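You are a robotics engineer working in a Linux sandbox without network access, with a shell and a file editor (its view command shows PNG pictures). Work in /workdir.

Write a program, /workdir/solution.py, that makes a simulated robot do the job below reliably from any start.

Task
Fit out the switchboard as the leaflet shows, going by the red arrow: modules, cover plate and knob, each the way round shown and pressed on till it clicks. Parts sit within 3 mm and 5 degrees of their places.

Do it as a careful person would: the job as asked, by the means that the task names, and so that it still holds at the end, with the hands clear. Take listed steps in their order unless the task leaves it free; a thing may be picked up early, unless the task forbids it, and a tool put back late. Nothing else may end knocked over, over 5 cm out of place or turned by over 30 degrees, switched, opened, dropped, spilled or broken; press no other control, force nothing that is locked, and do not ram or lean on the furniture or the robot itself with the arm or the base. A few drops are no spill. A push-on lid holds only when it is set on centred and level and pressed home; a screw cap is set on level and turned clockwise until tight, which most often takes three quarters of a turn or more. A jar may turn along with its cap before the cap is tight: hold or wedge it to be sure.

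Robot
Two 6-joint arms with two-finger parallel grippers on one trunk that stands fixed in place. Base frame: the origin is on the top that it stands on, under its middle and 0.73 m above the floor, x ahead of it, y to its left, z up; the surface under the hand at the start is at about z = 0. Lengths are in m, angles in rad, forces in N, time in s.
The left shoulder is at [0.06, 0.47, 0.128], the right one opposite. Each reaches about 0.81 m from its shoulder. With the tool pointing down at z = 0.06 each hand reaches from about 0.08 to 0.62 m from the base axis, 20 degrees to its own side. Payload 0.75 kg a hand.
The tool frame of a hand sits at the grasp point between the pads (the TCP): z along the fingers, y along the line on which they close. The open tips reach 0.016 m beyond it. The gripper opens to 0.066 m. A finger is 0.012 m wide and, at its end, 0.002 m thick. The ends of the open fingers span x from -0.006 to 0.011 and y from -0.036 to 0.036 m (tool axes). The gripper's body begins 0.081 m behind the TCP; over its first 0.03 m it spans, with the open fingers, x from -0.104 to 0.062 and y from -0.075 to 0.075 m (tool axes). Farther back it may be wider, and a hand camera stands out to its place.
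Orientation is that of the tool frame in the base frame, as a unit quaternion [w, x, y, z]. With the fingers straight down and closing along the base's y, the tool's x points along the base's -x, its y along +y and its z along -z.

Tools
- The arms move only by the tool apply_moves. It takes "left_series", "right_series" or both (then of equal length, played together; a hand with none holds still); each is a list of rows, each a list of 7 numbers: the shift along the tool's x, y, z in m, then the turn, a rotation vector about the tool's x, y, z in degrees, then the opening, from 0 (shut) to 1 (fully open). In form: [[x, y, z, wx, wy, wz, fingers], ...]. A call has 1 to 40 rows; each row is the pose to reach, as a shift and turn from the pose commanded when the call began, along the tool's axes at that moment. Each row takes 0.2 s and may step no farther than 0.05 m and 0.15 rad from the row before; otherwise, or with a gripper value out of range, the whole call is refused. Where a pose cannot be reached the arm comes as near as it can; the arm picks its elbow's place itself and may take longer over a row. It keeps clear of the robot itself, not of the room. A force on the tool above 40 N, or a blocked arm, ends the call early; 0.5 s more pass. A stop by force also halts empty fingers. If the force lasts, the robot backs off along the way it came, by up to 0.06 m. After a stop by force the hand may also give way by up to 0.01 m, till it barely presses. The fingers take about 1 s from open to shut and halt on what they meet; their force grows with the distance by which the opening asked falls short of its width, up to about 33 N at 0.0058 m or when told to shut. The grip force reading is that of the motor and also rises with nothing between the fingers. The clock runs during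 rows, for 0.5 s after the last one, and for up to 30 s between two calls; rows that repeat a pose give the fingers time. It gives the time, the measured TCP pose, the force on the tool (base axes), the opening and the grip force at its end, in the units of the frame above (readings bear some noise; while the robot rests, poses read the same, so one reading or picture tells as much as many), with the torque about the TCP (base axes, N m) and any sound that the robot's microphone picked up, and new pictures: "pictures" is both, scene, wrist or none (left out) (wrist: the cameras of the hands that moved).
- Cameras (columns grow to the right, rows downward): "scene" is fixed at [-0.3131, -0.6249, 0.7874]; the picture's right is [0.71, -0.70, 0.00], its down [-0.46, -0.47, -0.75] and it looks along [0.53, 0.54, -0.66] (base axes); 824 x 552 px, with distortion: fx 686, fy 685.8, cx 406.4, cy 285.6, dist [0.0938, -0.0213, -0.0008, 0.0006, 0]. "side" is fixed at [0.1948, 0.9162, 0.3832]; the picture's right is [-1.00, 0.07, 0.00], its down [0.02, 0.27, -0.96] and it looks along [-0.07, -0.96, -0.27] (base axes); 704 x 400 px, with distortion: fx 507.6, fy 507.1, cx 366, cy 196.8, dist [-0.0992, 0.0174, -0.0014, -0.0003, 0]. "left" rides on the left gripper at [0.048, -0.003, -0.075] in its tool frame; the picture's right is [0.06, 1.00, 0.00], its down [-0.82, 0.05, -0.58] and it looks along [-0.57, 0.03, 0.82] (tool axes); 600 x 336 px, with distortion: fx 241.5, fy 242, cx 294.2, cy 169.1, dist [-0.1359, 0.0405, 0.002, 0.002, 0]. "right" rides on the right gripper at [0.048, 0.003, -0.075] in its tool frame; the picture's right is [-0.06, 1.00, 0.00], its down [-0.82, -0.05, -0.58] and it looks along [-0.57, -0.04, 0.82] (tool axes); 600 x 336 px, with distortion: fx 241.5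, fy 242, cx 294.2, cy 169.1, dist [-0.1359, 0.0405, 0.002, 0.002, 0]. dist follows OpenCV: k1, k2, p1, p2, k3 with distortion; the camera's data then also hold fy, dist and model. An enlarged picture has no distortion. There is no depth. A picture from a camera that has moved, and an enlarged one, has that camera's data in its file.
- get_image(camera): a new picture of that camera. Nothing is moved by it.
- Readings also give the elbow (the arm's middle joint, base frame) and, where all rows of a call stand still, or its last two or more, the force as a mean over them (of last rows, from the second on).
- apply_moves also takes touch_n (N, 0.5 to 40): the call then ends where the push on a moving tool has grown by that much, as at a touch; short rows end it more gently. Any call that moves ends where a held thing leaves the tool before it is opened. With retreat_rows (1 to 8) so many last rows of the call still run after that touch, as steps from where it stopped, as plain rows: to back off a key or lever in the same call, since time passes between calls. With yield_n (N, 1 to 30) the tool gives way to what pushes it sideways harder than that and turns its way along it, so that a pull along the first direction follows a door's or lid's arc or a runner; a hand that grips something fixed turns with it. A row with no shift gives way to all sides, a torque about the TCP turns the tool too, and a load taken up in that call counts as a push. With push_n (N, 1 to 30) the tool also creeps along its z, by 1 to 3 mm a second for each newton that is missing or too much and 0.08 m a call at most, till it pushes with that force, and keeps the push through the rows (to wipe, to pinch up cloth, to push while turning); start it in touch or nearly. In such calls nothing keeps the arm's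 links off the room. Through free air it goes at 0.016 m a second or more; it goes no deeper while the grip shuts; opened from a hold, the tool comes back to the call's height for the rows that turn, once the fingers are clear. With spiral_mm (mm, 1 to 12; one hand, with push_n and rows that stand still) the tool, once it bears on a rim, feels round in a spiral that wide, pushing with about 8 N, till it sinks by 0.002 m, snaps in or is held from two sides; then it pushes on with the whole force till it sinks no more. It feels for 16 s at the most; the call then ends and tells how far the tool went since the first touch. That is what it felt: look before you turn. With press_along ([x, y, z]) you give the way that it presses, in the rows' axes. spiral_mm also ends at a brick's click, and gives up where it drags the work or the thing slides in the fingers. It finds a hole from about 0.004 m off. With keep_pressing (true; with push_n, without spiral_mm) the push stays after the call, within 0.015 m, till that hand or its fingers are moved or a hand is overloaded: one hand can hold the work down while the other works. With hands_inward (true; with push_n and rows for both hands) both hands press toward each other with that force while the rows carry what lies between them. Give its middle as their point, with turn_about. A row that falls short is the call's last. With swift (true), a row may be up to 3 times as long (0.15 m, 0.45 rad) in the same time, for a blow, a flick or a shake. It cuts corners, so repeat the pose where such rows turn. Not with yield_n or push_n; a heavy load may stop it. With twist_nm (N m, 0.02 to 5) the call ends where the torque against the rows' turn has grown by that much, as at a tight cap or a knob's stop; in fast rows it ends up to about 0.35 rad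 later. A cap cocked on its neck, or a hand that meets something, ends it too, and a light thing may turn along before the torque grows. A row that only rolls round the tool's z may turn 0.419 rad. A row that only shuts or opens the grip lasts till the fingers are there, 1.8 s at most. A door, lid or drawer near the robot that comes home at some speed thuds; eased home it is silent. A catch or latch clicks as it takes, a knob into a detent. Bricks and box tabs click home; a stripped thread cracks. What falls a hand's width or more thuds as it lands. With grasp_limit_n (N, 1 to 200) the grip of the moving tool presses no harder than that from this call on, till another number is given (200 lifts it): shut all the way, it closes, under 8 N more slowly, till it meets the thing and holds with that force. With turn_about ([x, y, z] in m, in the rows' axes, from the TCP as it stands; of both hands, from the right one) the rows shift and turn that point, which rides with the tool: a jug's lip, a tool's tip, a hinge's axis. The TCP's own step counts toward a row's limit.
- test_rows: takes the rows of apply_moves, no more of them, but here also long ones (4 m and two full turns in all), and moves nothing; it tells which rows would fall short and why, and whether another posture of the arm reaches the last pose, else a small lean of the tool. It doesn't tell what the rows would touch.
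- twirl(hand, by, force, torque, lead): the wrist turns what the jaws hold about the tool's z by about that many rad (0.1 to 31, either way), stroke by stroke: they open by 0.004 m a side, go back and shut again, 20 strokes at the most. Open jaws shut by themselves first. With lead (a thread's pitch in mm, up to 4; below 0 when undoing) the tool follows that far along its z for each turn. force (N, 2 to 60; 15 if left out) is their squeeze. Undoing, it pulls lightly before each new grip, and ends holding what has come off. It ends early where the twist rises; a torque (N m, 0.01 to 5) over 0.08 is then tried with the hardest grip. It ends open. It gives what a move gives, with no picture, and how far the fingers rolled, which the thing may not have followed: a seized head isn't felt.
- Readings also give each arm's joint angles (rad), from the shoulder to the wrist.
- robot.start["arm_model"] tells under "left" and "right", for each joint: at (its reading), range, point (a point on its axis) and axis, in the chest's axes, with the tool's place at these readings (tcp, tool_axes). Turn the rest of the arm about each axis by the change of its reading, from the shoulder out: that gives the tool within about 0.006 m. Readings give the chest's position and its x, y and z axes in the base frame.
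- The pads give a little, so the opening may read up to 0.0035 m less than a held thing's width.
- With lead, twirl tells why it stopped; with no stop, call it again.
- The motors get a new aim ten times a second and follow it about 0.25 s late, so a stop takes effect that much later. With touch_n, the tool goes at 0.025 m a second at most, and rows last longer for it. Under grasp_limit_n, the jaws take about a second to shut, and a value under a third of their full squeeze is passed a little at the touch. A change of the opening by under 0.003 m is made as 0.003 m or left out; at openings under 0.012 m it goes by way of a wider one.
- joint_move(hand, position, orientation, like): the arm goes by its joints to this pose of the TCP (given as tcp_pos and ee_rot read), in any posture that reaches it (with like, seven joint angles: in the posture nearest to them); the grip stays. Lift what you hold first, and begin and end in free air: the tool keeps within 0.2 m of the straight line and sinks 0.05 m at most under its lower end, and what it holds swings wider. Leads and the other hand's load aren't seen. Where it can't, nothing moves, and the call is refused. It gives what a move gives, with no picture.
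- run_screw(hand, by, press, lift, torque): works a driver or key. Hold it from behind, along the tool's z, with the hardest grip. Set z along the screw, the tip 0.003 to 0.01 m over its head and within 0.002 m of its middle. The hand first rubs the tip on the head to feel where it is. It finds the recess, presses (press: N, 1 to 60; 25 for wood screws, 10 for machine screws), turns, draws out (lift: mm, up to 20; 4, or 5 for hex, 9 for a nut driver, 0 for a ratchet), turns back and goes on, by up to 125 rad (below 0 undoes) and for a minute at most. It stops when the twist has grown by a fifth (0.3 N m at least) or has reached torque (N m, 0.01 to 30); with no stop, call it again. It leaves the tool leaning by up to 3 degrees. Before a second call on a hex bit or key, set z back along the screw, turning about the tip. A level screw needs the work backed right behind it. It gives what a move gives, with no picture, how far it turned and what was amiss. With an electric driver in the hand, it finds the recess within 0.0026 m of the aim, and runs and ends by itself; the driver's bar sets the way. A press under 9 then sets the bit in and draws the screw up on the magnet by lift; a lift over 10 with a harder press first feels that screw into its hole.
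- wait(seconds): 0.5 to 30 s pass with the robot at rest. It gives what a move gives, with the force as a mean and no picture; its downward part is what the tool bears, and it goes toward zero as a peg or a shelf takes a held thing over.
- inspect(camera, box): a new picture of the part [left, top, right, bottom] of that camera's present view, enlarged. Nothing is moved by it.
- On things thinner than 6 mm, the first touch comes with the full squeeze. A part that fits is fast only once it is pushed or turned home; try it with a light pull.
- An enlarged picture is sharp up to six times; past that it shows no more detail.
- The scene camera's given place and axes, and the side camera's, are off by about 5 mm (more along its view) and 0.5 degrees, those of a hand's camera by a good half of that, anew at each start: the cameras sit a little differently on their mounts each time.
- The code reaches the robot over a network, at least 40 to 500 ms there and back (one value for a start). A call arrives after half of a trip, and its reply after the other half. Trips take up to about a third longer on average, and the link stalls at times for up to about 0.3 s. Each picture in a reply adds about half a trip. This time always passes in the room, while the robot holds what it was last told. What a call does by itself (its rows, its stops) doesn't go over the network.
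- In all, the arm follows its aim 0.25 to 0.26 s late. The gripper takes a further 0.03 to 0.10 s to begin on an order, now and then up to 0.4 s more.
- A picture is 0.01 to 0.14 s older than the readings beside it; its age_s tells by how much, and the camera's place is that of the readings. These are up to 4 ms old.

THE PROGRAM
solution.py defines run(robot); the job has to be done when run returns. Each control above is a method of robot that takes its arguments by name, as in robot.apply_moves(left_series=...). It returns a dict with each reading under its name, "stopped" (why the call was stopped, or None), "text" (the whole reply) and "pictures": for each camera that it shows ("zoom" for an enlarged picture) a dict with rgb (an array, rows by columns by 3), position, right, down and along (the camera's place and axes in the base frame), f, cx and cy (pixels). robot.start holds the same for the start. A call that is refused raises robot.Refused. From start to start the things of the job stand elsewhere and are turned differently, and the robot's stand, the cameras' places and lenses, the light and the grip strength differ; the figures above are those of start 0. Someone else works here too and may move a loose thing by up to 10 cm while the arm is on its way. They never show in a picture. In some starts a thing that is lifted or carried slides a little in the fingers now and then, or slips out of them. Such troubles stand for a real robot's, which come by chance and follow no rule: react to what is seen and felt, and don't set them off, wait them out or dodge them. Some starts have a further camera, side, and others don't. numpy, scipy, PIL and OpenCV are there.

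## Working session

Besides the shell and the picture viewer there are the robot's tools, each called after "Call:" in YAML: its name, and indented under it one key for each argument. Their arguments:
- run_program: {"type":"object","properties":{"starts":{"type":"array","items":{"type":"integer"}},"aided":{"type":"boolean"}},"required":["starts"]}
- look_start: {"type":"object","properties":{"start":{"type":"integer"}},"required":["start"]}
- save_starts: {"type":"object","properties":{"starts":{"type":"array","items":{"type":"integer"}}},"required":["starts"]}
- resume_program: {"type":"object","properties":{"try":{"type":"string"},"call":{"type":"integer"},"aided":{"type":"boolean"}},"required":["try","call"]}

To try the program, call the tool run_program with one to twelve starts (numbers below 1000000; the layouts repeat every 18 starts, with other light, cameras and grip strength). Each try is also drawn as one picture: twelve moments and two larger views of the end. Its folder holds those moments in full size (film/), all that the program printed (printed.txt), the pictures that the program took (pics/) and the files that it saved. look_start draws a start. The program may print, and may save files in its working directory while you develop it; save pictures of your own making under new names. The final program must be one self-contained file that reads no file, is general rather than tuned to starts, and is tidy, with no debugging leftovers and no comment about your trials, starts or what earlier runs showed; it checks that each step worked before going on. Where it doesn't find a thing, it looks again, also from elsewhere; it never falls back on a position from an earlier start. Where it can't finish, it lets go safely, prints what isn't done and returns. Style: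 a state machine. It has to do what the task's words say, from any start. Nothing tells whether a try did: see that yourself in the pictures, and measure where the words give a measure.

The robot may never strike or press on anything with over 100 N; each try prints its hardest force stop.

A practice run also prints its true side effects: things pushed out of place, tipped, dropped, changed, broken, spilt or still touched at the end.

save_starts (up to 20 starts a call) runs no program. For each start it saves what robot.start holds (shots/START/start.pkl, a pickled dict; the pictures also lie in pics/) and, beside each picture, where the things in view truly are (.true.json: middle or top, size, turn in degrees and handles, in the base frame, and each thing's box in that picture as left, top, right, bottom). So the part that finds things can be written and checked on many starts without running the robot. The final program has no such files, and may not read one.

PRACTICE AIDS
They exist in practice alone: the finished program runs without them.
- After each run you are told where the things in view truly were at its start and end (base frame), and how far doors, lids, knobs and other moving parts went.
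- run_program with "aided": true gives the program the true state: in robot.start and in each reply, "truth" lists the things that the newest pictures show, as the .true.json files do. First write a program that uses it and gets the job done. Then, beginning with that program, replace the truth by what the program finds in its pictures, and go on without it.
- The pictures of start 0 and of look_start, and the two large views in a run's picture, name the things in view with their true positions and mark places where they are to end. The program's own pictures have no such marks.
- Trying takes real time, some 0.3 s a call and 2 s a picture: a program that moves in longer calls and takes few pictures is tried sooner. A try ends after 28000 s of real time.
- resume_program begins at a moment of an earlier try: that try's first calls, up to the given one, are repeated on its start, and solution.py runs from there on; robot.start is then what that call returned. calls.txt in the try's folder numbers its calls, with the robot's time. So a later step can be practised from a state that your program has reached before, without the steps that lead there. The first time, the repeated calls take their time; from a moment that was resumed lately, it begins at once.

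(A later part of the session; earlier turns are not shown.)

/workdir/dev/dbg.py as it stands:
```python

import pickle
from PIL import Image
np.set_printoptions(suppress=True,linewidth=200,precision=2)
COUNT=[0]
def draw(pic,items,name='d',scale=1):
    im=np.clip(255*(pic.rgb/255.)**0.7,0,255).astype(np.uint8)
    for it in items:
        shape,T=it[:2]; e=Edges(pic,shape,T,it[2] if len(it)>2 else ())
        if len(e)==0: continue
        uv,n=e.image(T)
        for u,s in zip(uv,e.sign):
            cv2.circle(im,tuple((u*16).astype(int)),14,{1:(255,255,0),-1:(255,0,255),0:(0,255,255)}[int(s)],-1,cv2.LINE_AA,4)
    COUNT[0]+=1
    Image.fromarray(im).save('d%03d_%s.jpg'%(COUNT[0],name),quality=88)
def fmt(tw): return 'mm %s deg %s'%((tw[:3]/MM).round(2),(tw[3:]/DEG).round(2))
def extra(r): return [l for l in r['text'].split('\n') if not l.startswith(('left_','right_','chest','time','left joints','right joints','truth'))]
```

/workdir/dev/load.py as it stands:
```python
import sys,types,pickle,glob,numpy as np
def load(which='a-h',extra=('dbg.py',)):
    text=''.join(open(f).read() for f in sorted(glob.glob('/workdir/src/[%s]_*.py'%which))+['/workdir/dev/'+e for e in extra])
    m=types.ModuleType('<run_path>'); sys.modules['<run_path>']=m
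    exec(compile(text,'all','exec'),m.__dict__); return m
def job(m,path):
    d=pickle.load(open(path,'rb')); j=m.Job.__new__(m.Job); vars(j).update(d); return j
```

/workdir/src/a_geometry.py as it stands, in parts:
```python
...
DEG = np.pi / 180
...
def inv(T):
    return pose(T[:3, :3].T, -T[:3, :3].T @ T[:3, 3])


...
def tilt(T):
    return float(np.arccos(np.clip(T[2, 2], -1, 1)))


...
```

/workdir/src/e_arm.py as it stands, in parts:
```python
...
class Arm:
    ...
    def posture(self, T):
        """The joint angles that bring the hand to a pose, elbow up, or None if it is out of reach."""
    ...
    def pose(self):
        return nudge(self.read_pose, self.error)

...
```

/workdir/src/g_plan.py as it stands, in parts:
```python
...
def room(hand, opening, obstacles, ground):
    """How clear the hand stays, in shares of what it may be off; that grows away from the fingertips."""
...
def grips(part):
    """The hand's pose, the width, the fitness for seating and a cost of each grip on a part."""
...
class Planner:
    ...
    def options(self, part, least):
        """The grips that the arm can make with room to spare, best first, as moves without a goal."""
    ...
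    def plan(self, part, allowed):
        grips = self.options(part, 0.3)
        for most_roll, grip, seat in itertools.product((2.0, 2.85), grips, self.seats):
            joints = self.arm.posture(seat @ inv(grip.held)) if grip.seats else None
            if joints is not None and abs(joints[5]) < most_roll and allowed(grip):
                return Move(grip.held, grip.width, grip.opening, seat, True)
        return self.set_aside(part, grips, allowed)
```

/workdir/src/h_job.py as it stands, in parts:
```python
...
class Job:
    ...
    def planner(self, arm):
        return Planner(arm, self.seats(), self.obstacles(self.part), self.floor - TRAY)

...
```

```bash
cd /workdir; cat > dev/tr.sh <<'EOF'
#!/bin/bash
# tr.sh run [head] : the short trace
grep -v -E '^   (see|settle|push|descend|grip|sink|blocked)|^test drop|^recover|^lose|^there is|^insert|^set_down|^get_ready|^find_base' /workdir/runs/$1/trace.txt | sed 's/TROUBLE test drop.*//; /^$/d' | cut -c1-170 | sed -n "${2:-1,200}p"
EOF
chmod +x dev/tr.sh; dev/tr.sh 023_start0 | sed -n '/DROP/,$p' | head -32; echo; dev/tr.sh 023_start2 | sed -n '/DROP/,$p' | grep -v -E '^(press|grasp|approach)|off|snap'; echo; dev/tr.sh 023_start5 | head -60 | grep -v -E '^(press|grasp|approach)|off|snap'
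```

```text
   DROP switch [-56.3 38.1 53.7] y0 t0
   truth [368.0 194.0 16.0] y0 t116 [314.0 245.0 21.0] y-90 t0 [221.0 62.0 60.0] y-89 t0 [229.0 245.0 21.0] y-90 t0
press switch call 66 t 80
   off [0.4 -0.0 1.5 -0.6 -0.2 1.0]
   ! ['heard: snap']
   off [0.1 -0.0 0.1 -0.6 -0.2 0.6]
approach switch call 85 t 96
   plan left 0.2s seat w45/58 z[0.0 -0.0 -1.0] x[0.0 1.0 0.0]
   search 25 switch [231.0 246.0 3.0] p1 n1 0s 0.91 [229.5 244.1 34.4] y-90 t0
grasp switch call 91 t 100
   plan left 0.4s seat w45/58 z[0.0 0.0 -1.0] x[0.0 1.0 0.0]
   DROP switch [-51.7 41.6 82.6] y0 t1
   ! ['heard: thud']
   truth [369.0 194.0 16.0] y0 t116 [314.0 245.0 21.0] y-90 t0 [221.0 62.0 59.0] y-90 t0 [372.0 36.0 25.0] y-75 t105
press switch call 110 t 118
   off None
the switch is not in its seat
   truth [369.0 194.0 16.0] y0 t116 [314.0 245.0 21.0] y-90 t0 [221.0 62.0 59.0] y-90 t0 [372.0 36.0 25.0] y-75 t105
   search 32 switch [227.0 54.0 60.0] p4 n46 10s 
   search 32 switch [184.0 64.0 60.0] p4 n46 11s 
   search 36 switch [304.0 64.0 20.0] p4 n46 11s 0.83 [384.4 38.6 22.5] y105 t104 | 0.83 [384.4 38.6 22.5] y105 t104
approach switch call 134 t 166
   plan left 0.3s seat w45/58 z[0.01 -0.0 -1.0] x[0.0 1.0 0.0]
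   search 37 switch [316.0 246.0 3.0] p1 n1 0s 0.92 [314.4 243.2 33.7] y-90 t0
grasp switch call 139 t 180
   plan left 0.6s seat w45/58 z[0.0 0.0 -1.0] x[0.0 1.0 0.0]
press switch call 181 t 219
   off [0.2 -0.2 1.3 -0.7 -0.2 -0.1]
   ! ['heard: snap']
   off [0.0 -0.1 0.1 -0.7 -0.2 -0.2]
approach switch call 200 t 234
   plan left 0.2s None

   DROP regulator [45.1 37.6 67.2] y0 t0
   truth [221.0 -40.0 64.0] y-90 t0
   plan left 0.2s seat w45/58 z[0.0 0.0 -1.0] x[-0.0 1.0 0.0]
   search 23 indicator [318.0 312.0 2.0] p1 n1 0s 0.84 [313.4 305.9 33.6] y-90 t1
   plan left 0.6s seat w45/58 z[0.0 0.0 -1.0] x[-0.0 1.0 0.0]
   DROP indicator [-56.1 -35.9 58.3] y0 t0
   truth [147.0 62.0 60.0] y-90 t0
   plan left 0.2s seat w45/58 z[0.0 -0.0 -1.0] x[0.0 1.0 -0.0]
   search 29 socket [143.0 266.0 2.0] p1 n1 0s 0.85 [141.2 264.4 33.7] y-90 t1
   plan left 0.6s seat w45/58 z[0.0 0.0 -1.0] x[0.0 1.0 0.0]
   DROP socket [-152.8 -30.1 99.6] y-1 t0
   ! ['heard: thud']
   truth [135.0 159.0 25.0] y-79 t73
   truth [135.0 159.0 25.0] y-79 t73
   search 39 socket [157.0 154.0 18.0] p4 n46 15s 0.89 [123.9 161.7 27.8] y-79 t73 | 0.89 [123.9 161.7 27.8] y-79 t73
   plan left 0.2s bench [420.0 509.9 28.7] y30 t0 w44/58 z[0.34 0.06 -0.94] x[0.9 0.2 0.3]
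   search 41 socket [138.0 164.0 2.0] p1 n8 1s 0.98 [123.5 161.3 28.6] y-79 t72 | 0.98 [123.5 161.3 28.6] y101 t72
   plan left 0.8s bench [420.0 509.9 28.7] y30 t0 w44/58 z[0.34 0.06 -0.94] x[0.9 0.2 0.3]
   plan left 0.2s seat w45/58 z[0.01 -0.01 -1.0] x[-0.9 -0.5 0.0]
   search 46 socket [422.0 509.0 4.0] p1 n1 0s 0.88 [415.6 513.6 28.8] y34 t2
   plan left 0.4s seat w45/58 z[0.0 0.0 -1.0] x[-0.8 -0.6 0.0]
   plan right 0.2s seat w45/58 z[0.0 0.01 -1.0] x[0.9 -0.3 -0.0]
   search 56 charger [3.0 -177.0 -1.0] p1 n1 0s 0.96 [5.1 -175.3 27.9] y161 t1
   plan right 0.4s seat w45/58 z[0.0 0.0 -1.0] x[0.9 -0.3 0.0]
   DROP charger [176.3 35.6 84.5] y-109 t2
   ! ['heard: thud']
   truth [220.0 -170.0 41.0] y161 t0
   search 60 charger [225.0 -166.0 3.0] p1 n7 1s 0.81 [223.1 -165.5 52.7] y161 t1
   plan right 0.1s seat w45/58 z[-0.0 -0.01 -1.0] x[-0.9 0.3 0.0]
   search 61 charger [223.0 -166.0 22.0] p1 n1 0s 0.87 [224.2 -166.0 54.1] y-18 t0
   plan right 0.5s seat w45/58 z[0.0 0.0 -1.0] x[-0.9 0.3 0.0]
finish  call 356 t 365
stop  call 358 t 368

   search 1 base [290.0 120.0 4.0] p1 n1 0s 0.91 [192.7 -4.5 57.2] y-90 t0
   search 6 switch [290.0 120.0 3.0] p1 n1 0s 0.94 [312.7 178.8 33.0] y-90 t0 | 0.93 [313.2 238.7 32.5] y-90 t1 | 0.92 [227.6 179.1 32.9] y-90 t1 | 0.89 [227.9 239.1 32.7
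   search 7 plate [290.0 -120.0 15.0] p1 n1 0s 0.93 [262.8 -253.0 23.2] y90 t0 | 0.63 [264.4 -223.2 21.4] y-90 t1
   search 8 indicator [290.0 360.0 3.0] p1 n1 0s 0.88 [313.1 299.0 32.8] y90 t1 | 0.58 [318.6 299.1 33.3] y-90 t2
   search 9 blank [290.0 360.0 3.0] p1 n1 0s 0.74 [228.8 299.0 31.9] y-90 t1
   search 10 regulator [50.0 120.0 3.0] p1 n1 1s 0.89 [136.7 174.9 34.1] y-90 t1
   search 11 socket [50.0 360.0 3.0] p1 n1 1s 0.90 [137.0 254.7 34.0] y-90 t1
   search 12 knob [50.0 -360.0 3.0] p1 n1 0s 0.95 [-16.7 -281.1 16.7] y135 t1
   plan left 0.1s seat w45/58 z[0.01 -0.0 -1.0] x[0.0 1.0 0.0]
   search 13 regulator [137.0 175.0 4.0] p1 n1 0s 0.90 [137.7 173.3 34.0] y-91 t0
   plan left 0.7s seat w45/58 z[0.0 0.0 -1.0] x[0.0 1.0 0.0]
   DROP regulator [15.9 22.5 90.7] y-1 t0
   truth [209.0 -9.0 81.0] y-91 t0
the regulator is not in its seat
   truth [209.0 -9.0 81.0] y-91 t0
   search 24 regulator [206.0 -20.0 59.0] p4 n46 17s 0.87 [206.5 -14.8 89.3] y-91 t1 | 0.87 [206.5 -14.8 89.3] y-91 t1
   plan right 0.2s seat w45/58 z[0.01 -0.0 -1.0] x[-0.0 -1.0 -0.0]
   plan right 0.6s seat w45/58 z[0.01 -0.0 -1.0] x[-0.0 -1.0 -0.0]
   plan left 0.2s seat w45/58 z[0.01 -0.0 -1.0] x[0.0 1.0 -0.0]
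   search 34 indicator [313.0 299.0 3.0] p1 n1 0s 0.88 [315.0 303.7 32.8] y89 t2
   plan left 0.5s seat w45/58 z[0.0 0.0 -1.0] x[0.0 1.0 0.0]
   DROP indicator [-67.7 -19.9 79.7] y-180 t1
   truth [159.0 116.0 43.0] y110 t180
the indicator is not in its seat
   truth [159.0 116.0 43.0] y110 t180
   search 45 indicator [162.0 66.0 59.0] p4 n46 11s 0.87 [157.1 110.5 28.7] y-70 t179 | 0.70 [156.8 111.7 28.4] y-70 t172
   plan left 0.3s None
   plan right 0.1s None
   plan left 0.3s None
TROUBLE there is no way to take the indicator ['grasp:1574']
   truth [159.0 116.0 43.0] y110 t180
   truth [159.0 116.0 43.0] y110 t180
   search 52 indicator [157.0 111.0 18.0] p4 n46 10s 0.87 [157.2 110.5 28.5] y-70 t179 | 0.87 [157.2 110.5 28.5] y110 t179
   plan left 0.2s None
   plan right 0.1s None
   plan left 0.2s None
TROUBLE there is no way to take the indicator ['grasp:1574']
   truth [159.0 116.0 43.0] y110 t180
   truth [159.0 116.0 43.0] y110 t180
   search 59 indicator [157.0 111.0 18.0] p4 n46 9s 0.88 [157.1 110.6 28.6] y110 t179 | 0.88 [157.1 110.6 28.6] y110 t179
   plan left 0.2s None
```

```bash
cd /workdir/dev; ls ../runs/023_start0/job* | tail -14 | head -4; cat > t20.py <<'EOF'
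from load import *
m=load(); globals().update({k:v for k,v in vars(m).items() if not k.startswith('__')})
for path in sys.argv[1:]:
    j=job(m,path); part=j.part; print(path,part.kind,part.pose.round(3)[:3],part.perched)
    for b,lo,hi in j.fixtures[3:]: print('leaflet',inv(b)[:3,3].round(3),lo,hi)
    for arm in j.arms:
        P=j.planner(arm); n=0;r=0;cl=[]
        for hand,width,seating,cost in grips(part):
            n+=1
            if arm.posture(hand) is not None: r+=1; cl.append(round(room(hand,width+0.008,P.obstacles,P.table),1))
        opts=P.options(part,0.3); print(arm.side,n,r,sorted(cl)[::-1][:12],len(opts))
        for o in opts[:8]: H=part.pose@inv(o.held); print('    ',o.width,H[:3,2].round(2),H[:3,1].round(2))
        g=P.plan(part,lambda g:True); print('  plan',g and (g.seats,g.goal[:3,3].round(3),round(tilt(g.goal)/DEG)))
EOF
python3 t20.py ../runs/023_start0/job0200.pkl $(ls ../runs/023_start5/job* | tail -1)
```

```text
../runs/023_start0/job0234.pkl
../runs/023_start0/job0239.pkl
../runs/023_start0/job0242.pkl
../runs/023_start0/job0247.pkl
../runs/023_start0/job0200.pkl switch [[-0.27  0.23  0.94  0.38]
 [ 0.96  0.06  0.26  0.04]
 [ 0.    0.97 -0.24  0.02]] False
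leaflet [ 0.39  0.   -0.  ] [-0.21 -0.01 -0.2 ] [0.21 0.3  0.  ]
left 156 116 [2.6, 2.3, 2.3, 2.3, 2.0, 2.0, 1.9, 1.8, 1.6, 1.6, 1.4, 1.2] 37
     0.01798 [-0.  0. -1.] [ 0.27 -0.96 -0.  ]
     0.01798 [ 0.17  0.05 -0.98] [ 0.27 -0.96 -0.  ]
     0.02198 [ 0.17  0.05 -0.98] [ 0.27 -0.96 -0.  ]
     0.01798 [ 0.33  0.09 -0.94] [-0.27  0.96  0.  ]
     0.02198 [ 0.48  0.13 -0.87] [-0.27  0.96  0.  ]
     0.01798 [-0.  0. -1.] [ 0.27 -0.96 -0.  ]
     0.01798 [ 0.17  0.05 -0.98] [ 0.27 -0.96 -0.  ]
     0.02198 [ 0.17  0.05 -0.98] [ 0.27 -0.96 -0.  ]
  plan None
right 156 71 [2.6, 2.3, 2.3, 2.3, 2.0, 2.0, 1.9, 1.8, 1.6, 1.6, 1.4, 1.2] 33
     0.01798 [-0.  0. -1.] [ 0.27 -0.96 -0.  ]
     0.01798 [ 0.17  0.05 -0.98] [ 0.27 -0.96 -0.  ]
     0.02198 [ 0.17  0.05 -0.98] [ 0.27 -0.96 -0.  ]
     0.01798 [ 0.33  0.09 -0.94] [-0.27  0.96  0.  ]
     0.02198 [ 0.48  0.13 -0.87] [-0.27  0.96  0.  ]
     0.01798 [-0.  0. -1.] [ 0.27 -0.96 -0.  ]
     0.01798 [ 0.17  0.05 -0.98] [ 0.27 -0.96 -0.  ]
     0.02198 [ 0.17  0.05 -0.98] [ 0.27 -0.96 -0.  ]
  plan None
../runs/023_start5/job0281.pkl indicator [[-0.35  0.94 -0.01  0.16]
 [ 0.94  0.34 -0.02  0.11]
 [-0.01 -0.01 -1.    0.03]] True
leaflet [ 0.39 -0.01 -0.  ] [-0.21 -0.01 -0.2 ] [0.21 0.3  0.  ]
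left 208 151 [3.9, 3.8, 3.5, 3.4, 3.4, 3.3, 3.1, 2.9, 2.9, 2.8, 2.7, 2.7] 105
     0.0359 [-0.01 -0.   -1.  ] [ 0.94  0.35 -0.01]
     0.045 [ 0.11 -0.33 -0.94] [ 0.94  0.35 -0.01]
     0.0359 [ 0.05 -0.17 -0.98] [ 0.94  0.35 -0.01]
     0.0359 [ 0.11 -0.33 -0.94] [ 0.94  0.35 -0.01]
     0.045 [ 0.11 -0.33 -0.94] [-0.94 -0.35  0.01]
     0.0359 [ 0.16 -0.47 -0.87] [ 0.94  0.35 -0.01]
     0.01798 [-0.47 -0.18 -0.87] [-0.35  0.94 -0.01]
     0.0359 [ 0.11 -0.33 -0.94] [-0.94 -0.35  0.01]
  plan None
right 208 96 [2.1, 1.8, 1.7, 1.7, 1.5, 1.5, 1.4, 1.3, 1.2, 1.2, 1.2, 1.1] 41
     0.0359 [-0.07  0.16 -0.98] [-0.94 -0.35  0.01]
     0.0359 [-0.07  0.16 -0.98] [-0.94 -0.35  0.01]
     0.0359 [-0.07  0.16 -0.98] [ 0.94  0.35 -0.01]
     0.0359 [-0.07  0.16 -0.98] [ 0.94  0.35 -0.01]
     0.0359 [-0.13  0.32 -0.94] [-0.94 -0.35  0.01]
     0.01798 [ 0.17  0.05 -0.98] [-0.35  0.94 -0.01]
     0.0359 [-0.13  0.32 -0.94] [-0.94 -0.35  0.01]
     0.01798 [ 0.17  0.05 -0.98] [ 0.35 -0.94  0.01]
  plan None
```

```bash
cd /workdir; wc -l src/*; cat src/g_plan.py
```

```text
  105 src/a_geometry.py
  109 src/b_shapes.py
  243 src/c_vision.py
  134 src/d_parts.py
  257 src/e_arm.py
  129 src/f_search.py
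  179 src/g_plan.py
  622 src/h_job.py
 1778 total


# ---------------------------------------------------------------- planning

@dataclass(eq=False)
class Part:
    """A loose part. It is perched if it has fallen on the base or against it."""
    kind: str
    pose: np.ndarray
    perched: bool = False

    @property
    def shape(self):
        return SHAPES[self.kind]

    @property
    def middle(self):
        return move(self.pose, self.shape.middle)

    @property
    def ground(self):
        return move(self.pose, self.shape.point)[:, 2].min()


@dataclass
class Move:
    """How to take a part (held is its pose in the hand) and where to bring it: to its seat or to the bench."""
    held: np.ndarray
    width: float
    opening: float
    goal: np.ndarray
    seats: bool


def box(T, low, high):
    """An obstacle; its corners are in mm."""
    return inv(T), np.multiply(low, MM), np.multiply(high, MM)


def part_box(part):
    return box(part.pose, part.shape.low / MM, part.shape.high / MM)


MAST = [box(np.eye(4), (-45, -45, 0), (45, 45, 42)), box(np.eye(4), (-32, -32, 0), (32, 32, 85)),
        box(shift(z=0.07) @ spin(EY, -11 * DEG), (-20, -20, 0), (20, 20, 600))]


@functools.lru_cache(64)
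def hand_points(opening):
    """Points all over the fingers and the gripper."""
    half, points = opening / 2 / MM, []
    for height in (0, 5, 10, 16, 22, 30, 40, 50, 60, 72, 85):
        back, front, inner, outer = (np.interp(height, (0, 22, 50, 60), ends) for ends in (
            (-5, -13, -24, -35), (5, 10, 16, 28), (0, 2, 5, 6), (3, 12, 25, 42)))
        points += [(x, side * (half + y), -height)
                   for x in np.linspace(back, front, 3) for y in (inner, outer) for side in (-1, 1)]
    for height, back, front, side in ((97, -107, 59, 75), (127, -107, 59, 75), (165, -60, 50, 50), (220, -45, 45, 45)):
        points += [(x, y, -height) for x in np.linspace(back, front, 9) for y in np.linspace(-side, side, 8)]
    points += [(x, y, -80) for x in (30, 62) for y in (-20, 0, 20)]
    return np.array(points) * MM


def room(hand, opening, obstacles, ground):
    """How clear the hand stays, in shares of what it may be off; that grows away from the fingertips."""
    points = hand_points(round(opening, 3))
    world = move(hand, points)
    distance = world[:, 2] - ground - 8 * MM * (points[:, 2] < -25 * MM)
    for back, low, high in obstacles:
        local = move(back, world)
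        outside = local - np.minimum(np.maximum(local, low), high)
        distance = np.minimum(distance, np.sqrt(dots(outside, outside)))
    return float((distance / (3 * MM + 0.06 * np.sqrt(dots(points, points)))).min())


def pinches(kind):
    """The axis, middle and width (mm) of each way to pinch a part, and whether it can be seated so."""
    if kind == "plate":
        return [(EY, (0, 0, -5), 26.8, True), (EY, (0, 0, -3), 26.8, False)]
    if kind == "knob":
        return [(rot(EZ * angle * DEG) @ EY, (0, 0, -8.5), 26.8, True) for angle in range(0, 180, 30)] + [
            (EZ, (0, 0, -8), 16, False)]
    width, _, height = (SHAPES[kind].high - SHAPES[kind].low) / MM
    return [(EY, (0, 0, -HEAD / 2), LENGTH, True), (EX, (0, 0, -HEAD / 2), width, False),
            (EY, (0, 0, -HEAD - BODY / 2), 35.9, False), (EX, (0, 0, -HEAD - BODY / 2), width - 4, False),
            (EZ, (12 * (kind == "regulator"), 0, -15), height - SHAFT * (kind == "regulator"), False)]


def grips(part):
    """The hand's pose, the width, the fitness for seating and a cost of each grip on a part."""
    depths = (0,) if part.kind in ("plate", "knob") else (4.5, 0) if upright(part.pose) else (1.5, -3)
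    for (axis, middle, width, seats), side in itertools.product(pinches(part.kind), (1, -1)):
        closing = side * part.pose[:3, :3] @ axis
        if abs(closing[2]) > 0.72:
            continue
        down = unit(closing * closing[2] - EZ)
        frame = pose(np.column_stack([np.cross(closing, down), closing, down]),
                     move(part.pose, np.multiply(middle, MM)))
        for depth, lean in itertools.product(depths, (0, 10, -10, 20, -20, 30, -30, 37, -37, 44, -44, 50, -50)):
            hand = frame @ spin(EY, lean * DEG) @ shift(z=depth * MM)
            straight = hand[:3, 2] @ part.pose[:3, 2] < -np.cos(23 * DEG)
            yield (hand, width * MM, seats and straight and depth == depths[0],
                   abs(lean) / 25 + 3 * abs(closing[2]) + (depth != depths[0]) * 2 + (not seats))


class Planner:
    """Finds the best way to seat a part or, failing that, to lay it on the bench so that it can be seated later.

    The bench is the free table in front of the arm.
    """

    def __init__(self, arm, seats, obstacles, table):
        self.arm, self.seats, self.obstacles, self.table = arm, seats, obstacles, table
        self.onward = {}

    def options(self, part, least):
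        """The grips that the arm can make with room to spare, best first, as moves without a goal."""
        options = []
        for hand, width, seating, cost in grips(part):
            joints = self.arm.posture(hand)
            for play in (14, 8) if joints is not None and room(hand, width, [], self.table) > least else ():
                opening = min(width + play * MM, FULL_WIDTH)
                clear = room(hand, opening, self.obstacles, self.table)
                if clear > least:
                    options.append((cost + abs(joints[5]) / 4 - 5 * min(clear, 1.5) + 3 * (play < 14),
                                    Move(inv(hand) @ part.pose, width, opening, None, seating)))
                    if clear > 1:
                        break
        return [option for _, option in sorted(options, key=lambda option: option[0])]

    def bench(self, part, grip, rest, slack):
        """A pose on the bench, that many degrees short of a rest, at which a part can be let go. None if there is none."""
        turned = plumbed(rest @ inv(grip.held), slack * DEG) @ grip.held
        if room(resting(part.shape, turned, np.zeros(3)) @ inv(grip.held), grip.opening, [], 0) < 0.9:
            return None
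        outward = np.sign(self.arm.pivots[0, 1])
        for (x, y), yaw in itertools.product(((0.3, -0.03), (0.24, 0), (0.36, 0.04)), range(0, 360, 30)):
            place = np.r_[self.arm.pivots[0, :2] + (x, outward * y), self.table]
            goal, settled = (resting(part.shape, spin(EZ, yaw * DEG) @ T, place) for T in (turned, rest))
            hand = goal @ inv(grip.held)
            joints = self.arm.posture(hand)
            if joints is not None and abs(joints[5]) < 2.4 and room(
                    hand, grip.opening, self.obstacles, self.table) > 0.9 and self.leads_on(Part(part.kind, settled)):
                return goal
        return None

    def leads_on(self, part):
        """Whether a part on the bench is upright or can be stood upright from there."""
        key = part.pose.round(3).tobytes()
        if key not in self.onward:
            self.onward[key] = upright(part.pose) or any(
                self.bench(part, grip, np.eye(4), 25 if part.kind == "knob" else 5) is not None
                for grip in self.options(part, 0.9))
        return self.onward[key]

    def set_aside(self, part, grips, allowed):
        """A move to the bench: upright if that can be, else on the part's side."""
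        aims = [(0, 0), (0, 5), (0, 10)] + [(0, 25)] * (part.kind == "knob")
        if part.kind != "plate":
            aims += itertools.product((83, -83), (0, 12))
        for (angle, slack), grip in itertools.product(aims, grips):
            axis = grip.held[1, :3] if part.kind == "knob" and abs(grip.held[1, 2]) < 0.5 else EY
            goal = self.bench(part, grip, spin(axis, angle * DEG), slack)
            if goal is not None and allowed(grip):
                return Move(grip.held, grip.width, grip.opening, goal, False)
        return None

    def lay_down(self, part, grip):
        """A move to the bench with the hand upright, in whatever way the part then comes to lie."""
        place = np.r_[self.arm.pivots[0, :2] + (0.3, 0), self.table]
        goal = resting(part.shape, pose(DOWN) @ grip.held, place)
        return Move(grip.held, grip.width, grip.opening, goal, False)

    def plan(self, part, allowed):
        grips = self.options(part, 0.3)
        for most_roll, grip, seat in itertools.product((2.0, 2.85), grips, self.seats):
            joints = self.arm.posture(seat @ inv(grip.held)) if grip.seats else None
            if joints is not None and abs(joints[5]) < most_roll and allowed(grip):
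                return Move(grip.held, grip.width, grip.opening, seat, True)
        return self.set_aside(part, grips, allowed)
```

```bash
cd /workdir; cat src/h_job.py | head -420
```

```text
# --------------------------------------------------------------------- job

@dataclass(eq=False)
class Step:
    """A part of the leaflet: its seat on the base, how far above that it enters, and how deep it is led in."""
    kind: str
    seat: np.ndarray
    entry: float
    led: float


def leaflet_steps():
    steps = [Step(kind, shift(x * MM, y * MM, HEAD * MM), BODY * MM, 12 * MM) for kind, x, y, _ in slots()]
    regulator = next(step.seat for step in steps if step.kind == "regulator")
    return steps + [Step("plate", shift(z=10 * MM), HEAD * MM, 4 * MM),
                    Step("knob", regulator @ shift(z=16.5 * MM), (SHAFT - 0.5) * MM, 7 * MM)]


SYMMETRIC = ("indicator", "charger", "blank", "plate")
TRAY = 4 * MM
CLEARANCE = 125 * MM
FEELERS = ((0, 0), (0, 0), (0.5, 0), (-0.5, 0), (0, 0.5), (0, -0.5), (1, 0), (-1, 0), (0, 1), (0, -1))
FAR_PATCHES = list(itertools.product((0.29, 0.05), (0.12, -0.12, 0.36, -0.36)))
NEAR_PATCHES = [(x, y) for xs in ((0.32, 0.16, 0.0), (0.48, -0.14)) for y in (0.08, 0.24, 0.4) for x in xs] + [
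    (x, 0.56) for x in (0.16, 0.32, 0.48)]
MOST_SETBACKS, MOST_ROUNDS = 10, 40


def frame_of(part, margin):
    """Points around a part, for a picture of it."""
    return around(part.pose @ shift(*part.shape.middle), (part.shape.high - part.shape.low) / 2 / MM + margin)


def patch(place, half):
    """The corners of a level square."""
    return around(shift(*place), (half / MM, half / MM, 0))


class Job:
    """The state machine. Each state is a method that returns the next one."""

    def __init__(self, robot):
        self.robot = Listener(robot)
        self.arms = [Arm(self.robot, side) for side in ("left", "right")]
        self.scene = Picture(robot.start["pictures"]["scene"])
        self.steps = leaflet_steps()
        self.assembly = base_shape()
        self.base = self.part = self.move = self.trouble = None
        self.loose, self.fitted, self.ghosts, self.agenda, self.fixtures = [], [], [], [], list(MAST)
        self.floor = TRAY
        self.setbacks = self.rounds = self.pops = 0

    # --- what is where

    @property
    def step(self):
        return self.steps[0]

    def seats(self):
        seat = self.base @ self.step.seat
        return [seat, seat @ spin(EZ, np.pi)] if self.step.kind in SYMMETRIC else [seat]

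    def obstacles(self, without=None):
        boxes = self.fixtures + [part_box(part) for part in self.loose if part is not without]
        if self.base is not None:
            boxes += [box(self.base, low / MM, high / MM) for low, high in self.assembly.boxes]
        return boxes

    def over_base(self, point, margin=0.0):
        return bool((np.abs(move(inv(self.base), point)[:2]) < np.add((0.125, 0.105), margin)).all())

    def candidates(self):
        return [part for part in self.loose if part.kind == self.step.kind]

    def missing(self):
        return Counter(step.kind for step in self.steps) - Counter(part.kind for part in self.loose)

    def holds(self):
        return self.arm.opening == 0 and self.arm.width > 10 * MM

    def planner(self, arm):
        return Planner(arm, self.seats(), self.obstacles(self.part), self.floor - TRAY)

    # --- moving

    def use(self, arm):
        if arm is not self.arm:
            self.park()
            self.arm = arm

    def park(self):
        self.travel(pose(DOWN, np.r_[self.arm.pivots[0, :2] + (0.32, 0), 0.2]))

    def free(self, start, end):
        """How much room the hand has on the way between two poses."""
        arm, obstacles = self.arm, self.obstacles(self.part)
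        first, last = arm.posture(start), arm.posture(end)
        if first is None or last is None:
            return -1
        path = [nudge(T, arm.error) for T in arm.path(first, last, np.linspace(0, 1, 12))]
        postures = [arm.posture(T) for T in path]
        if any(joints is None for joints in postures) or np.abs(np.diff(postures, axis=0)).max() > 1.5:
            return -1
        return min(room(T, arm.width, obstacles, self.floor) for T in path)

    def raised(self, T):
        """A pose over T at the height for travelling, which leans less if need be."""
        top = moved(T, max(0, self.floor + CLEARANCE - T[2, 3]) * EZ)
        poses = [plumbed(top, angle * DEG) for angle in (0, 15, 30, 60)]
        return next((P for P in poses if self.arm.posture(P) is not None), top)

    def route(self, start, T):
        """The poses on the way to T: up, across and down. Where it is tight, the hand turns over the middle."""
        if norm(gap(start, T)[:2]) < 0.06 and norm(gap(start, T)[3:]) < 1 and self.free(start, T) > 1:
            return [T]
        first, last = self.raised(start), self.raised(T)
        hubs = [self.raised(moved(P, (0.25 - P[0, 3]) * EX)) for P in (first, last)]
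        best, most = None, -np.inf
        for via in ([], hubs[:1], hubs[1:], hubs):
            route = [first, *via, last]
            clear = min(self.free(a, b) for a, b in zip(route, route[1:]))
            if clear > most:
                best, most = route, clear
            if clear > 1.5:
                break
        return best + [T]

    def travel(self, T, speed=0.2):
        at = self.arm.pose
        for stop in self.route(at, T):
            if norm(gap(at, stop)) > 1 * MM:
                self.arm.go(stop, speed if abs(stop[2, 3] - at[2, 3]) < 0.02 else 0.6 * speed)
            at = stop

    def back_off(self):
        """Draws the hand back from what it is at."""
        arm = self.arm
        up = moved(arm.pose, 0.04 * EZ)
        for T in (up if self.holds() else arm.pose @ shift(z=-0.04), up, plumbed(up, 10 * DEG)):
            if arm.posture(T) is not None:
                arm.go(T, 0.06)
                return

    def overlook(self, point, height, yaws=(), size=0.0):
        """Brings the camera over a thing of that size, with the open fingertips at that height above it."""
        arm, obstacles = self.arm, self.obstacles()
        side = np.sign(arm.pivots[0, 1]) * np.pi / 2
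        for back, yaw in itertools.product((0.15, 0.5, 0.9), (*yaws, -side, 0, np.pi, side)):
            hand = pose(rot(EZ * yaw) @ DOWN, point + height * EZ) @ shift(back * height + max(0, size - 0.05))
            if room(hand, FULL_WIDTH, obstacles, self.floor) > 1 and arm.posture(hand) is not None and (
                    arm.clears_robot(self.route(arm.pose, hand))):
                arm.opening = FULL_WIDTH
                self.travel(hand)
                arm.drive(arm.order)
                return True
        return False

    def hand_on(self, T):
        """The upright hand with its fingertips at a place on the base, closing along the arrow."""
        hands = [pose(rot(EZ * (heading(self.base[:3, 0]) + turn)) @ DOWN, T[:3, 3]) for turn in (0, np.pi)]
        return max(hands, key=lambda hand: hand[:3, 0] @ (self.arm.pivots[0] - T[:3, 3]))

    # --- looking

    def scene_view(self, points):
        return enlarge(self.robot, "scene", self.scene, points)

    def arms_near(self, point):
        return sorted(self.arms, key=lambda arm: norm(arm.pivots[0] - point))

    def far_view(self, place, half):
        """A picture of a patch from the scene camera."""
        self.park()
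        return self.scene_view(patch(place + 0.03 * EZ, half))

    def near_view(self, place, half):
        """A picture of a patch from the nearer hand, or None if that can't get over it."""
        self.use(self.arms_near(place)[0])
        return self.hand_view(place, half) if self.overlook(place, 0.2) else None

    def hand_view(self, place, half):
        """A picture of a patch from where the hand is. If the base is in it, the hand's error is learnt as well."""
        on_base = self.base is not None and self.over_base(place, 0.03)
        if on_base:
            self.fix()
        return self.arm.look(np.r_[patch(place, half), patch(place + on_base * 0.06 * EZ, half)])

    def base_views(self):
        """Pictures of the base and its surroundings from all sides."""
        view, middle = around(self.base @ shift(z=-0.02), (150, 130, 35)), self.base[:3, 3]
        hiding = [(SHAPES["plate"], self.seats()[0])] * (self.step.kind == "plate")
        self.park()
        pictures = [self.scene_view(around(self.base @ shift(z=-0.02), (180, 160, 35)))]
        for yaw in np.sign(self.arm.pivots[0, 1]) * np.pi * np.array([-1, -0.5, 0]):
            if self.overlook(middle, 0.13, [yaw], 0.09):
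                with contextlib.suppress(BaseLost):
                    self.fix(hiding)
                    pictures.append(self.arm.look(view))
        return pictures

    def fix(self, others=(), half=20 * MM, view=None):
        """Learns the hand's error from a picture of the base and of what is fitted to it."""
        arm = self.arm
        picture = arm.look(around(self.base, (90, 80, 0)) if view is None else view)
        fit = find_again(picture, self.assembly, self.base, half, others)
        if fit.quality < 0.5:
            raise BaseLost("the base is not where it was")
        arm.error = gap(arm.read_pose, self.base @ inv(fit.pose) @ arm.pose)

    def find(self, pictures, kind, place, half, rests, count, without=None):
        """The parts of a kind in a patch that are not known yet, best first."""
        taken = [part.middle for part in self.loose if part is not without and part.kind != "plate"] + self.ghosts
        pictures = [picture.without(self.assembly, self.base) for picture in pictures]
        fits = search(pictures, SHAPES[kind], place, half, rests, count, taken * (kind != "plate"),
                      [(self.assembly, self.base)])
        return [Part(kind, fit.pose) for fit in fits]

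    def note(self, parts):
        """Adds these parts to the loose ones, as far as they are missing and lie where nothing else is known."""
        for part in parts:
            known = [other.middle for other in self.loose if "plate" not in (part.kind, other.kind)] + self.ghosts
            if part.kind in self.missing() and all(norm(part.middle - point) > 20 * MM for point in known):
                self.loose.append(part)

    def scan(self, view, spot, half, how):
        """Looks in a patch for all the missing parts that stand upright, and for the next one in that attitude."""
        place = np.r_[spot, self.floor]
        picture = view(place, half + 0.015)
        wanted = [(kind, "upright") for kind in sorted(self.missing(), key=lambda kind: kind == "blank")]
        for kind, attitude in wanted + [(self.step.kind, how)] * (how != "upright"):
            if picture is not None and kind in self.missing():
                self.note(self.find([picture], kind, place + 12 * MM * EZ * (kind == "plate"), half,
                                    attitudes(kind, attitude), 6 if attitude == "upright" else 2))

    def scan_base(self, first):
        """Looks for the next part on the base and against it, beginning at a spot."""
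        pictures, kind = self.base_views(), self.step.kind
        grid = move(self.base, [(x, y, 0) for x in (-0.18, -0.06, 0.06, 0.18) for y in (-0.12, 0, 0.12)])[:, :2]
        for spot in [first, *sorted(grid, key=lambda spot: norm(spot - first))]:
            on_deck = self.over_base(np.r_[spot, 0], -0.02)
            place = np.r_[spot, self.base[2, 3] if on_deck else self.floor + 15 * MM]
            for part in self.find(pictures, kind, place, 0.065, attitudes(kind, "anyhow"), 2):
                part.perched = self.over_base(part.middle, 0.02)
                self.note([part])
            if kind not in self.missing():
                return

    def plan_search(self, dropped=None):
        """Lists where and how to look for parts: first where one was dropped, and the cheap ways before the others."""
        side = np.sign(self.arm.pivots[0, 1])
        near = [(x, way * y) for way in (side, -side) for x, y in NEAR_PATCHES]
        at_base = dropped is not None and self.over_base(dropped, 0.05)
        agenda = [(self.scan, self.far_view, spot, 0.125, how) for how in ("upright", "fallen") for spot in FAR_PATCHES]
        agenda.insert(0 if at_base else len(agenda), (self.scan_base, (dropped if at_base else self.base[:3, 3])[:2]))
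        if dropped is not None:
            near.sort(key=lambda spot: norm(spot - dropped[:2]))
            agenda[at_base:at_base] = [(self.scan, view, dropped[:2], 0.11, how) for how in ("fallen", "anyhow")
                                       for view in (self.near_view, self.far_view)]
        self.agenda = agenda + [(self.scan, self.near_view, spot, 0.09, how)
                                for how in ("fallen", "anyhow") for spot in near]

    def check_hold(self):
        """Sees how the part lies in the fingers, in which it may slide and swing; returns the angle of its swing."""
        arm, part, before = self.arm, self.part, self.move.held
        if not self.holds():
            raise Trouble(f"the {part.kind} is not in the fingers")
        part.pose = arm.pose @ before
        picture, fits = arm.look(frame_of(part, 12)), []
        for angle in (0, 8, -8, 16, -16, 26, -26):
            fits.append(find_again(picture, part.shape, arm.pose @ spin(EY, angle * DEG) @ before, 10 * MM))
            if fits[-1].quality > 0.74:
                break
        fit = best_fit(fits)
        if fit.quality < 0.5:
            raise Trouble(f"the {part.kind} is not seen in the fingers")
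        part.pose, self.move.held = fit.pose, inv(arm.pose) @ fit.pose
        return norm(gap(before, self.move.held)[3:])

    def hover(self, step, back=0.0):
        """Brings the open hand over a seat and learns its error there."""
        seat = self.base @ step.seat
        self.arm.opening = FULL_WIDTH
        self.travel(self.hand_on(seat) @ shift(back, 0, -35 * MM - back / 2), 0.1)
        self.arm.drive(self.arm.order)
        self.fix([] if step in self.fitted else [(SHAPES[step.kind], seat)])

    def at_seat(self):
        """The pose of the next part if it is seen at its seat, else None."""
        step, seat = self.step, self.base @ self.step.seat
        self.hover(step, 0.07 * (step.kind == "plate"))
        shape, picture = SHAPES[step.kind], self.arm.look(frame_of(Part(step.kind, seat), 10))
        fit = best_fit(Fit([picture], shape, moved(seat, z * MM * EZ), stiffness((1.5, 1.5, 4), (2, 2, 5)), SETTLE,
                           [(self.assembly, self.base)]) for z in (0, 4, 9))
        mark = fit.share("mark")
        return fit.pose if fit.quality > 0.6 and (mark is None or mark > 0.5) else None

    # --- states

    def get_ready(self):
        for self.arm in self.arms:
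            self.arm.opening = FULL_WIDTH
            self.park()
            for height in (0.01, -0.06, 0.1):
                self.arm.lift(height)
                if self.arm.find_mount():
                    break
            else:
                raise Trouble("a hand's camera does not show its fingers")
        return self.find_base

    def find_base(self):
        """Finds the base with each camera, and the leaflet behind it."""
        self.base = None
        views = [(self.far_view, spot, 0.125) for spot in FAR_PATCHES] + [
            (self.near_view, (x, way * y), 0.09) for x, y in NEAR_PATCHES[:9] for way in (1, -1)]
        for view, spot, half in views:
            place = np.r_[spot, self.floor]
            picture = view(place, half + 0.105)
            fits = picture and search([picture], self.assembly, place, half, attitudes("base", "upright"))
            if fits:
                self.base = level(fits[0].pose)
                break
        else:
            raise BaseLost("the base is not to be seen")
        self.park()
        far = find_again(self.scene_view(around(self.base, (135, 115, 0))), self.assembly, self.base, 40 * MM)
        if far.quality > 0.6:
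            self.base = level(far.pose)
        for arm in self.arms:
            self.use(arm)
            if not self.overlook(self.base[:3, 3], 0.08):
                raise BaseLost("the base is out of reach")
            if arm is self.arms[0]:
                self.fix(half=50 * MM, view=around(self.base, (130, 120, 0)))
                self.base = moved(self.base, -arm.error[:3])
                arm.error[:3] = 0
            self.fix(half=35 * MM)
        self.floor = self.base[2, 3] - DECK_HEIGHT * MM
        if far.quality > 0.6:
            self.scene.pose = self.base @ inv(far.pose) @ self.scene.pose
        self.park()
        leaflet = find_leaflet(self.scene_view(around(self.base @ shift(0, 0.28, 0.07), (270, 110, 150))), self.base)
        if leaflet is not None:
            self.fixtures = MAST + [box(leaflet, (-213, -5, -200), (213, 305, 0))]
        else:
            foot = self.base @ shift(0, 0.17, -DECK_HEIGHT * MM) @ spin(EX, LEAFLET_SLOPE)
            self.fixtures = MAST + [box(foot, (-300, 0, -200), (300, 320, 0))]
        self.loose = []
        self.plan_search()
        while self.missing() and self.agenda[0][-1] == "upright":
            self.survey()
        return self.choose

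    def survey(self):
        """Takes the next look that is on the agenda."""
        look, *where = self.agenda.pop(0)
        look(*where)
        return self.choose

    def choose(self):
        """Picks the next part, once all of its kind are found: one that has fallen on the base, else the nearest."""
        if self.robot.pops > self.pops:
            return self.secure
        if not self.steps:
            return self.finish
        if self.step.kind in self.missing() and self.agenda:
            return self.survey
        if not self.candidates():
            self.ghosts, self.setbacks = [], self.setbacks + 3
            self.plan_search()
            raise Trouble(f"no {self.step.kind} is to be seen")
        self.rounds += 1
        self.part = min(self.candidates(), key=lambda part: (
            not part.perched, not upright(part.pose), norm(part.middle - self.base[:3, 3])))
        return self.approach if self.rounds < MOST_ROUNDS else self.give_up

    def approach(self):
        """Looks at the part from close by, and all around if it is not there."""
        part, arms = self.part, self.arms_near(self.part.middle)
        plans = ((arm, self.planner(arm).plan(part, lambda grip: True)) for arm in arms)
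        arm, plan = next(((arm, plan) for arm, plan in plans if plan), (arms[0], None))
        self.use(arm)
        if part.perched:
            return self.grasp
        yaws = [heading((part.pose @ inv(plan.held))[:3, 1]) - np.pi / 2] if plan else []
        standing = tilt(part.pose) < 5 * DEG
        rests = attitudes(part.kind, "upright") if standing else [part.pose] + attitudes(part.kind, "fallen")
        for height, half in ((0.065 + part.shape.reach / 4, 0.03), (0.2, 0.11)):
            if self.overlook(part.middle, height, yaws, part.shape.reach):
                place = np.r_[part.middle[:2], part.ground]
                picture = self.hand_view(place, half + part.shape.reach)
                finds = self.find([picture], part.kind, place, half, rests, 4 if standing else 2, part)
                if finds:
                    part.pose = finds[0].pose
                    return self.grasp if half < 0.1 else self.choose
        self.loose.remove(part)
        self.ghosts += [part.middle] * (not standing)
        return self.choose

    def grasp(self):
        """Takes the part, in a way that lets it be seated or, failing that, be turned on the bench."""
        arm, part = self.arm, self.part

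        def trued():
            return level(part.pose) if tilt(part.pose) < 4 * DEG and not part.perched else part.pose

        def hand(grip, back=0.0):
            return trued() @ inv(grip.held) @ shift(z=-back)

        def allowed(grip):
            return arm.clears_robot(self.route(arm.pose, hand(grip, 0.04)) + [hand(grip)])

        grip = self.planner(arm).plan(Part(part.kind, trued()), allowed)
        if grip is None:
            raise Trouble(f"there is no way to take the {part.kind}")
        arm.opening, planned = grip.opening, hand(grip)
        self.travel(hand(grip, 0.04))
```

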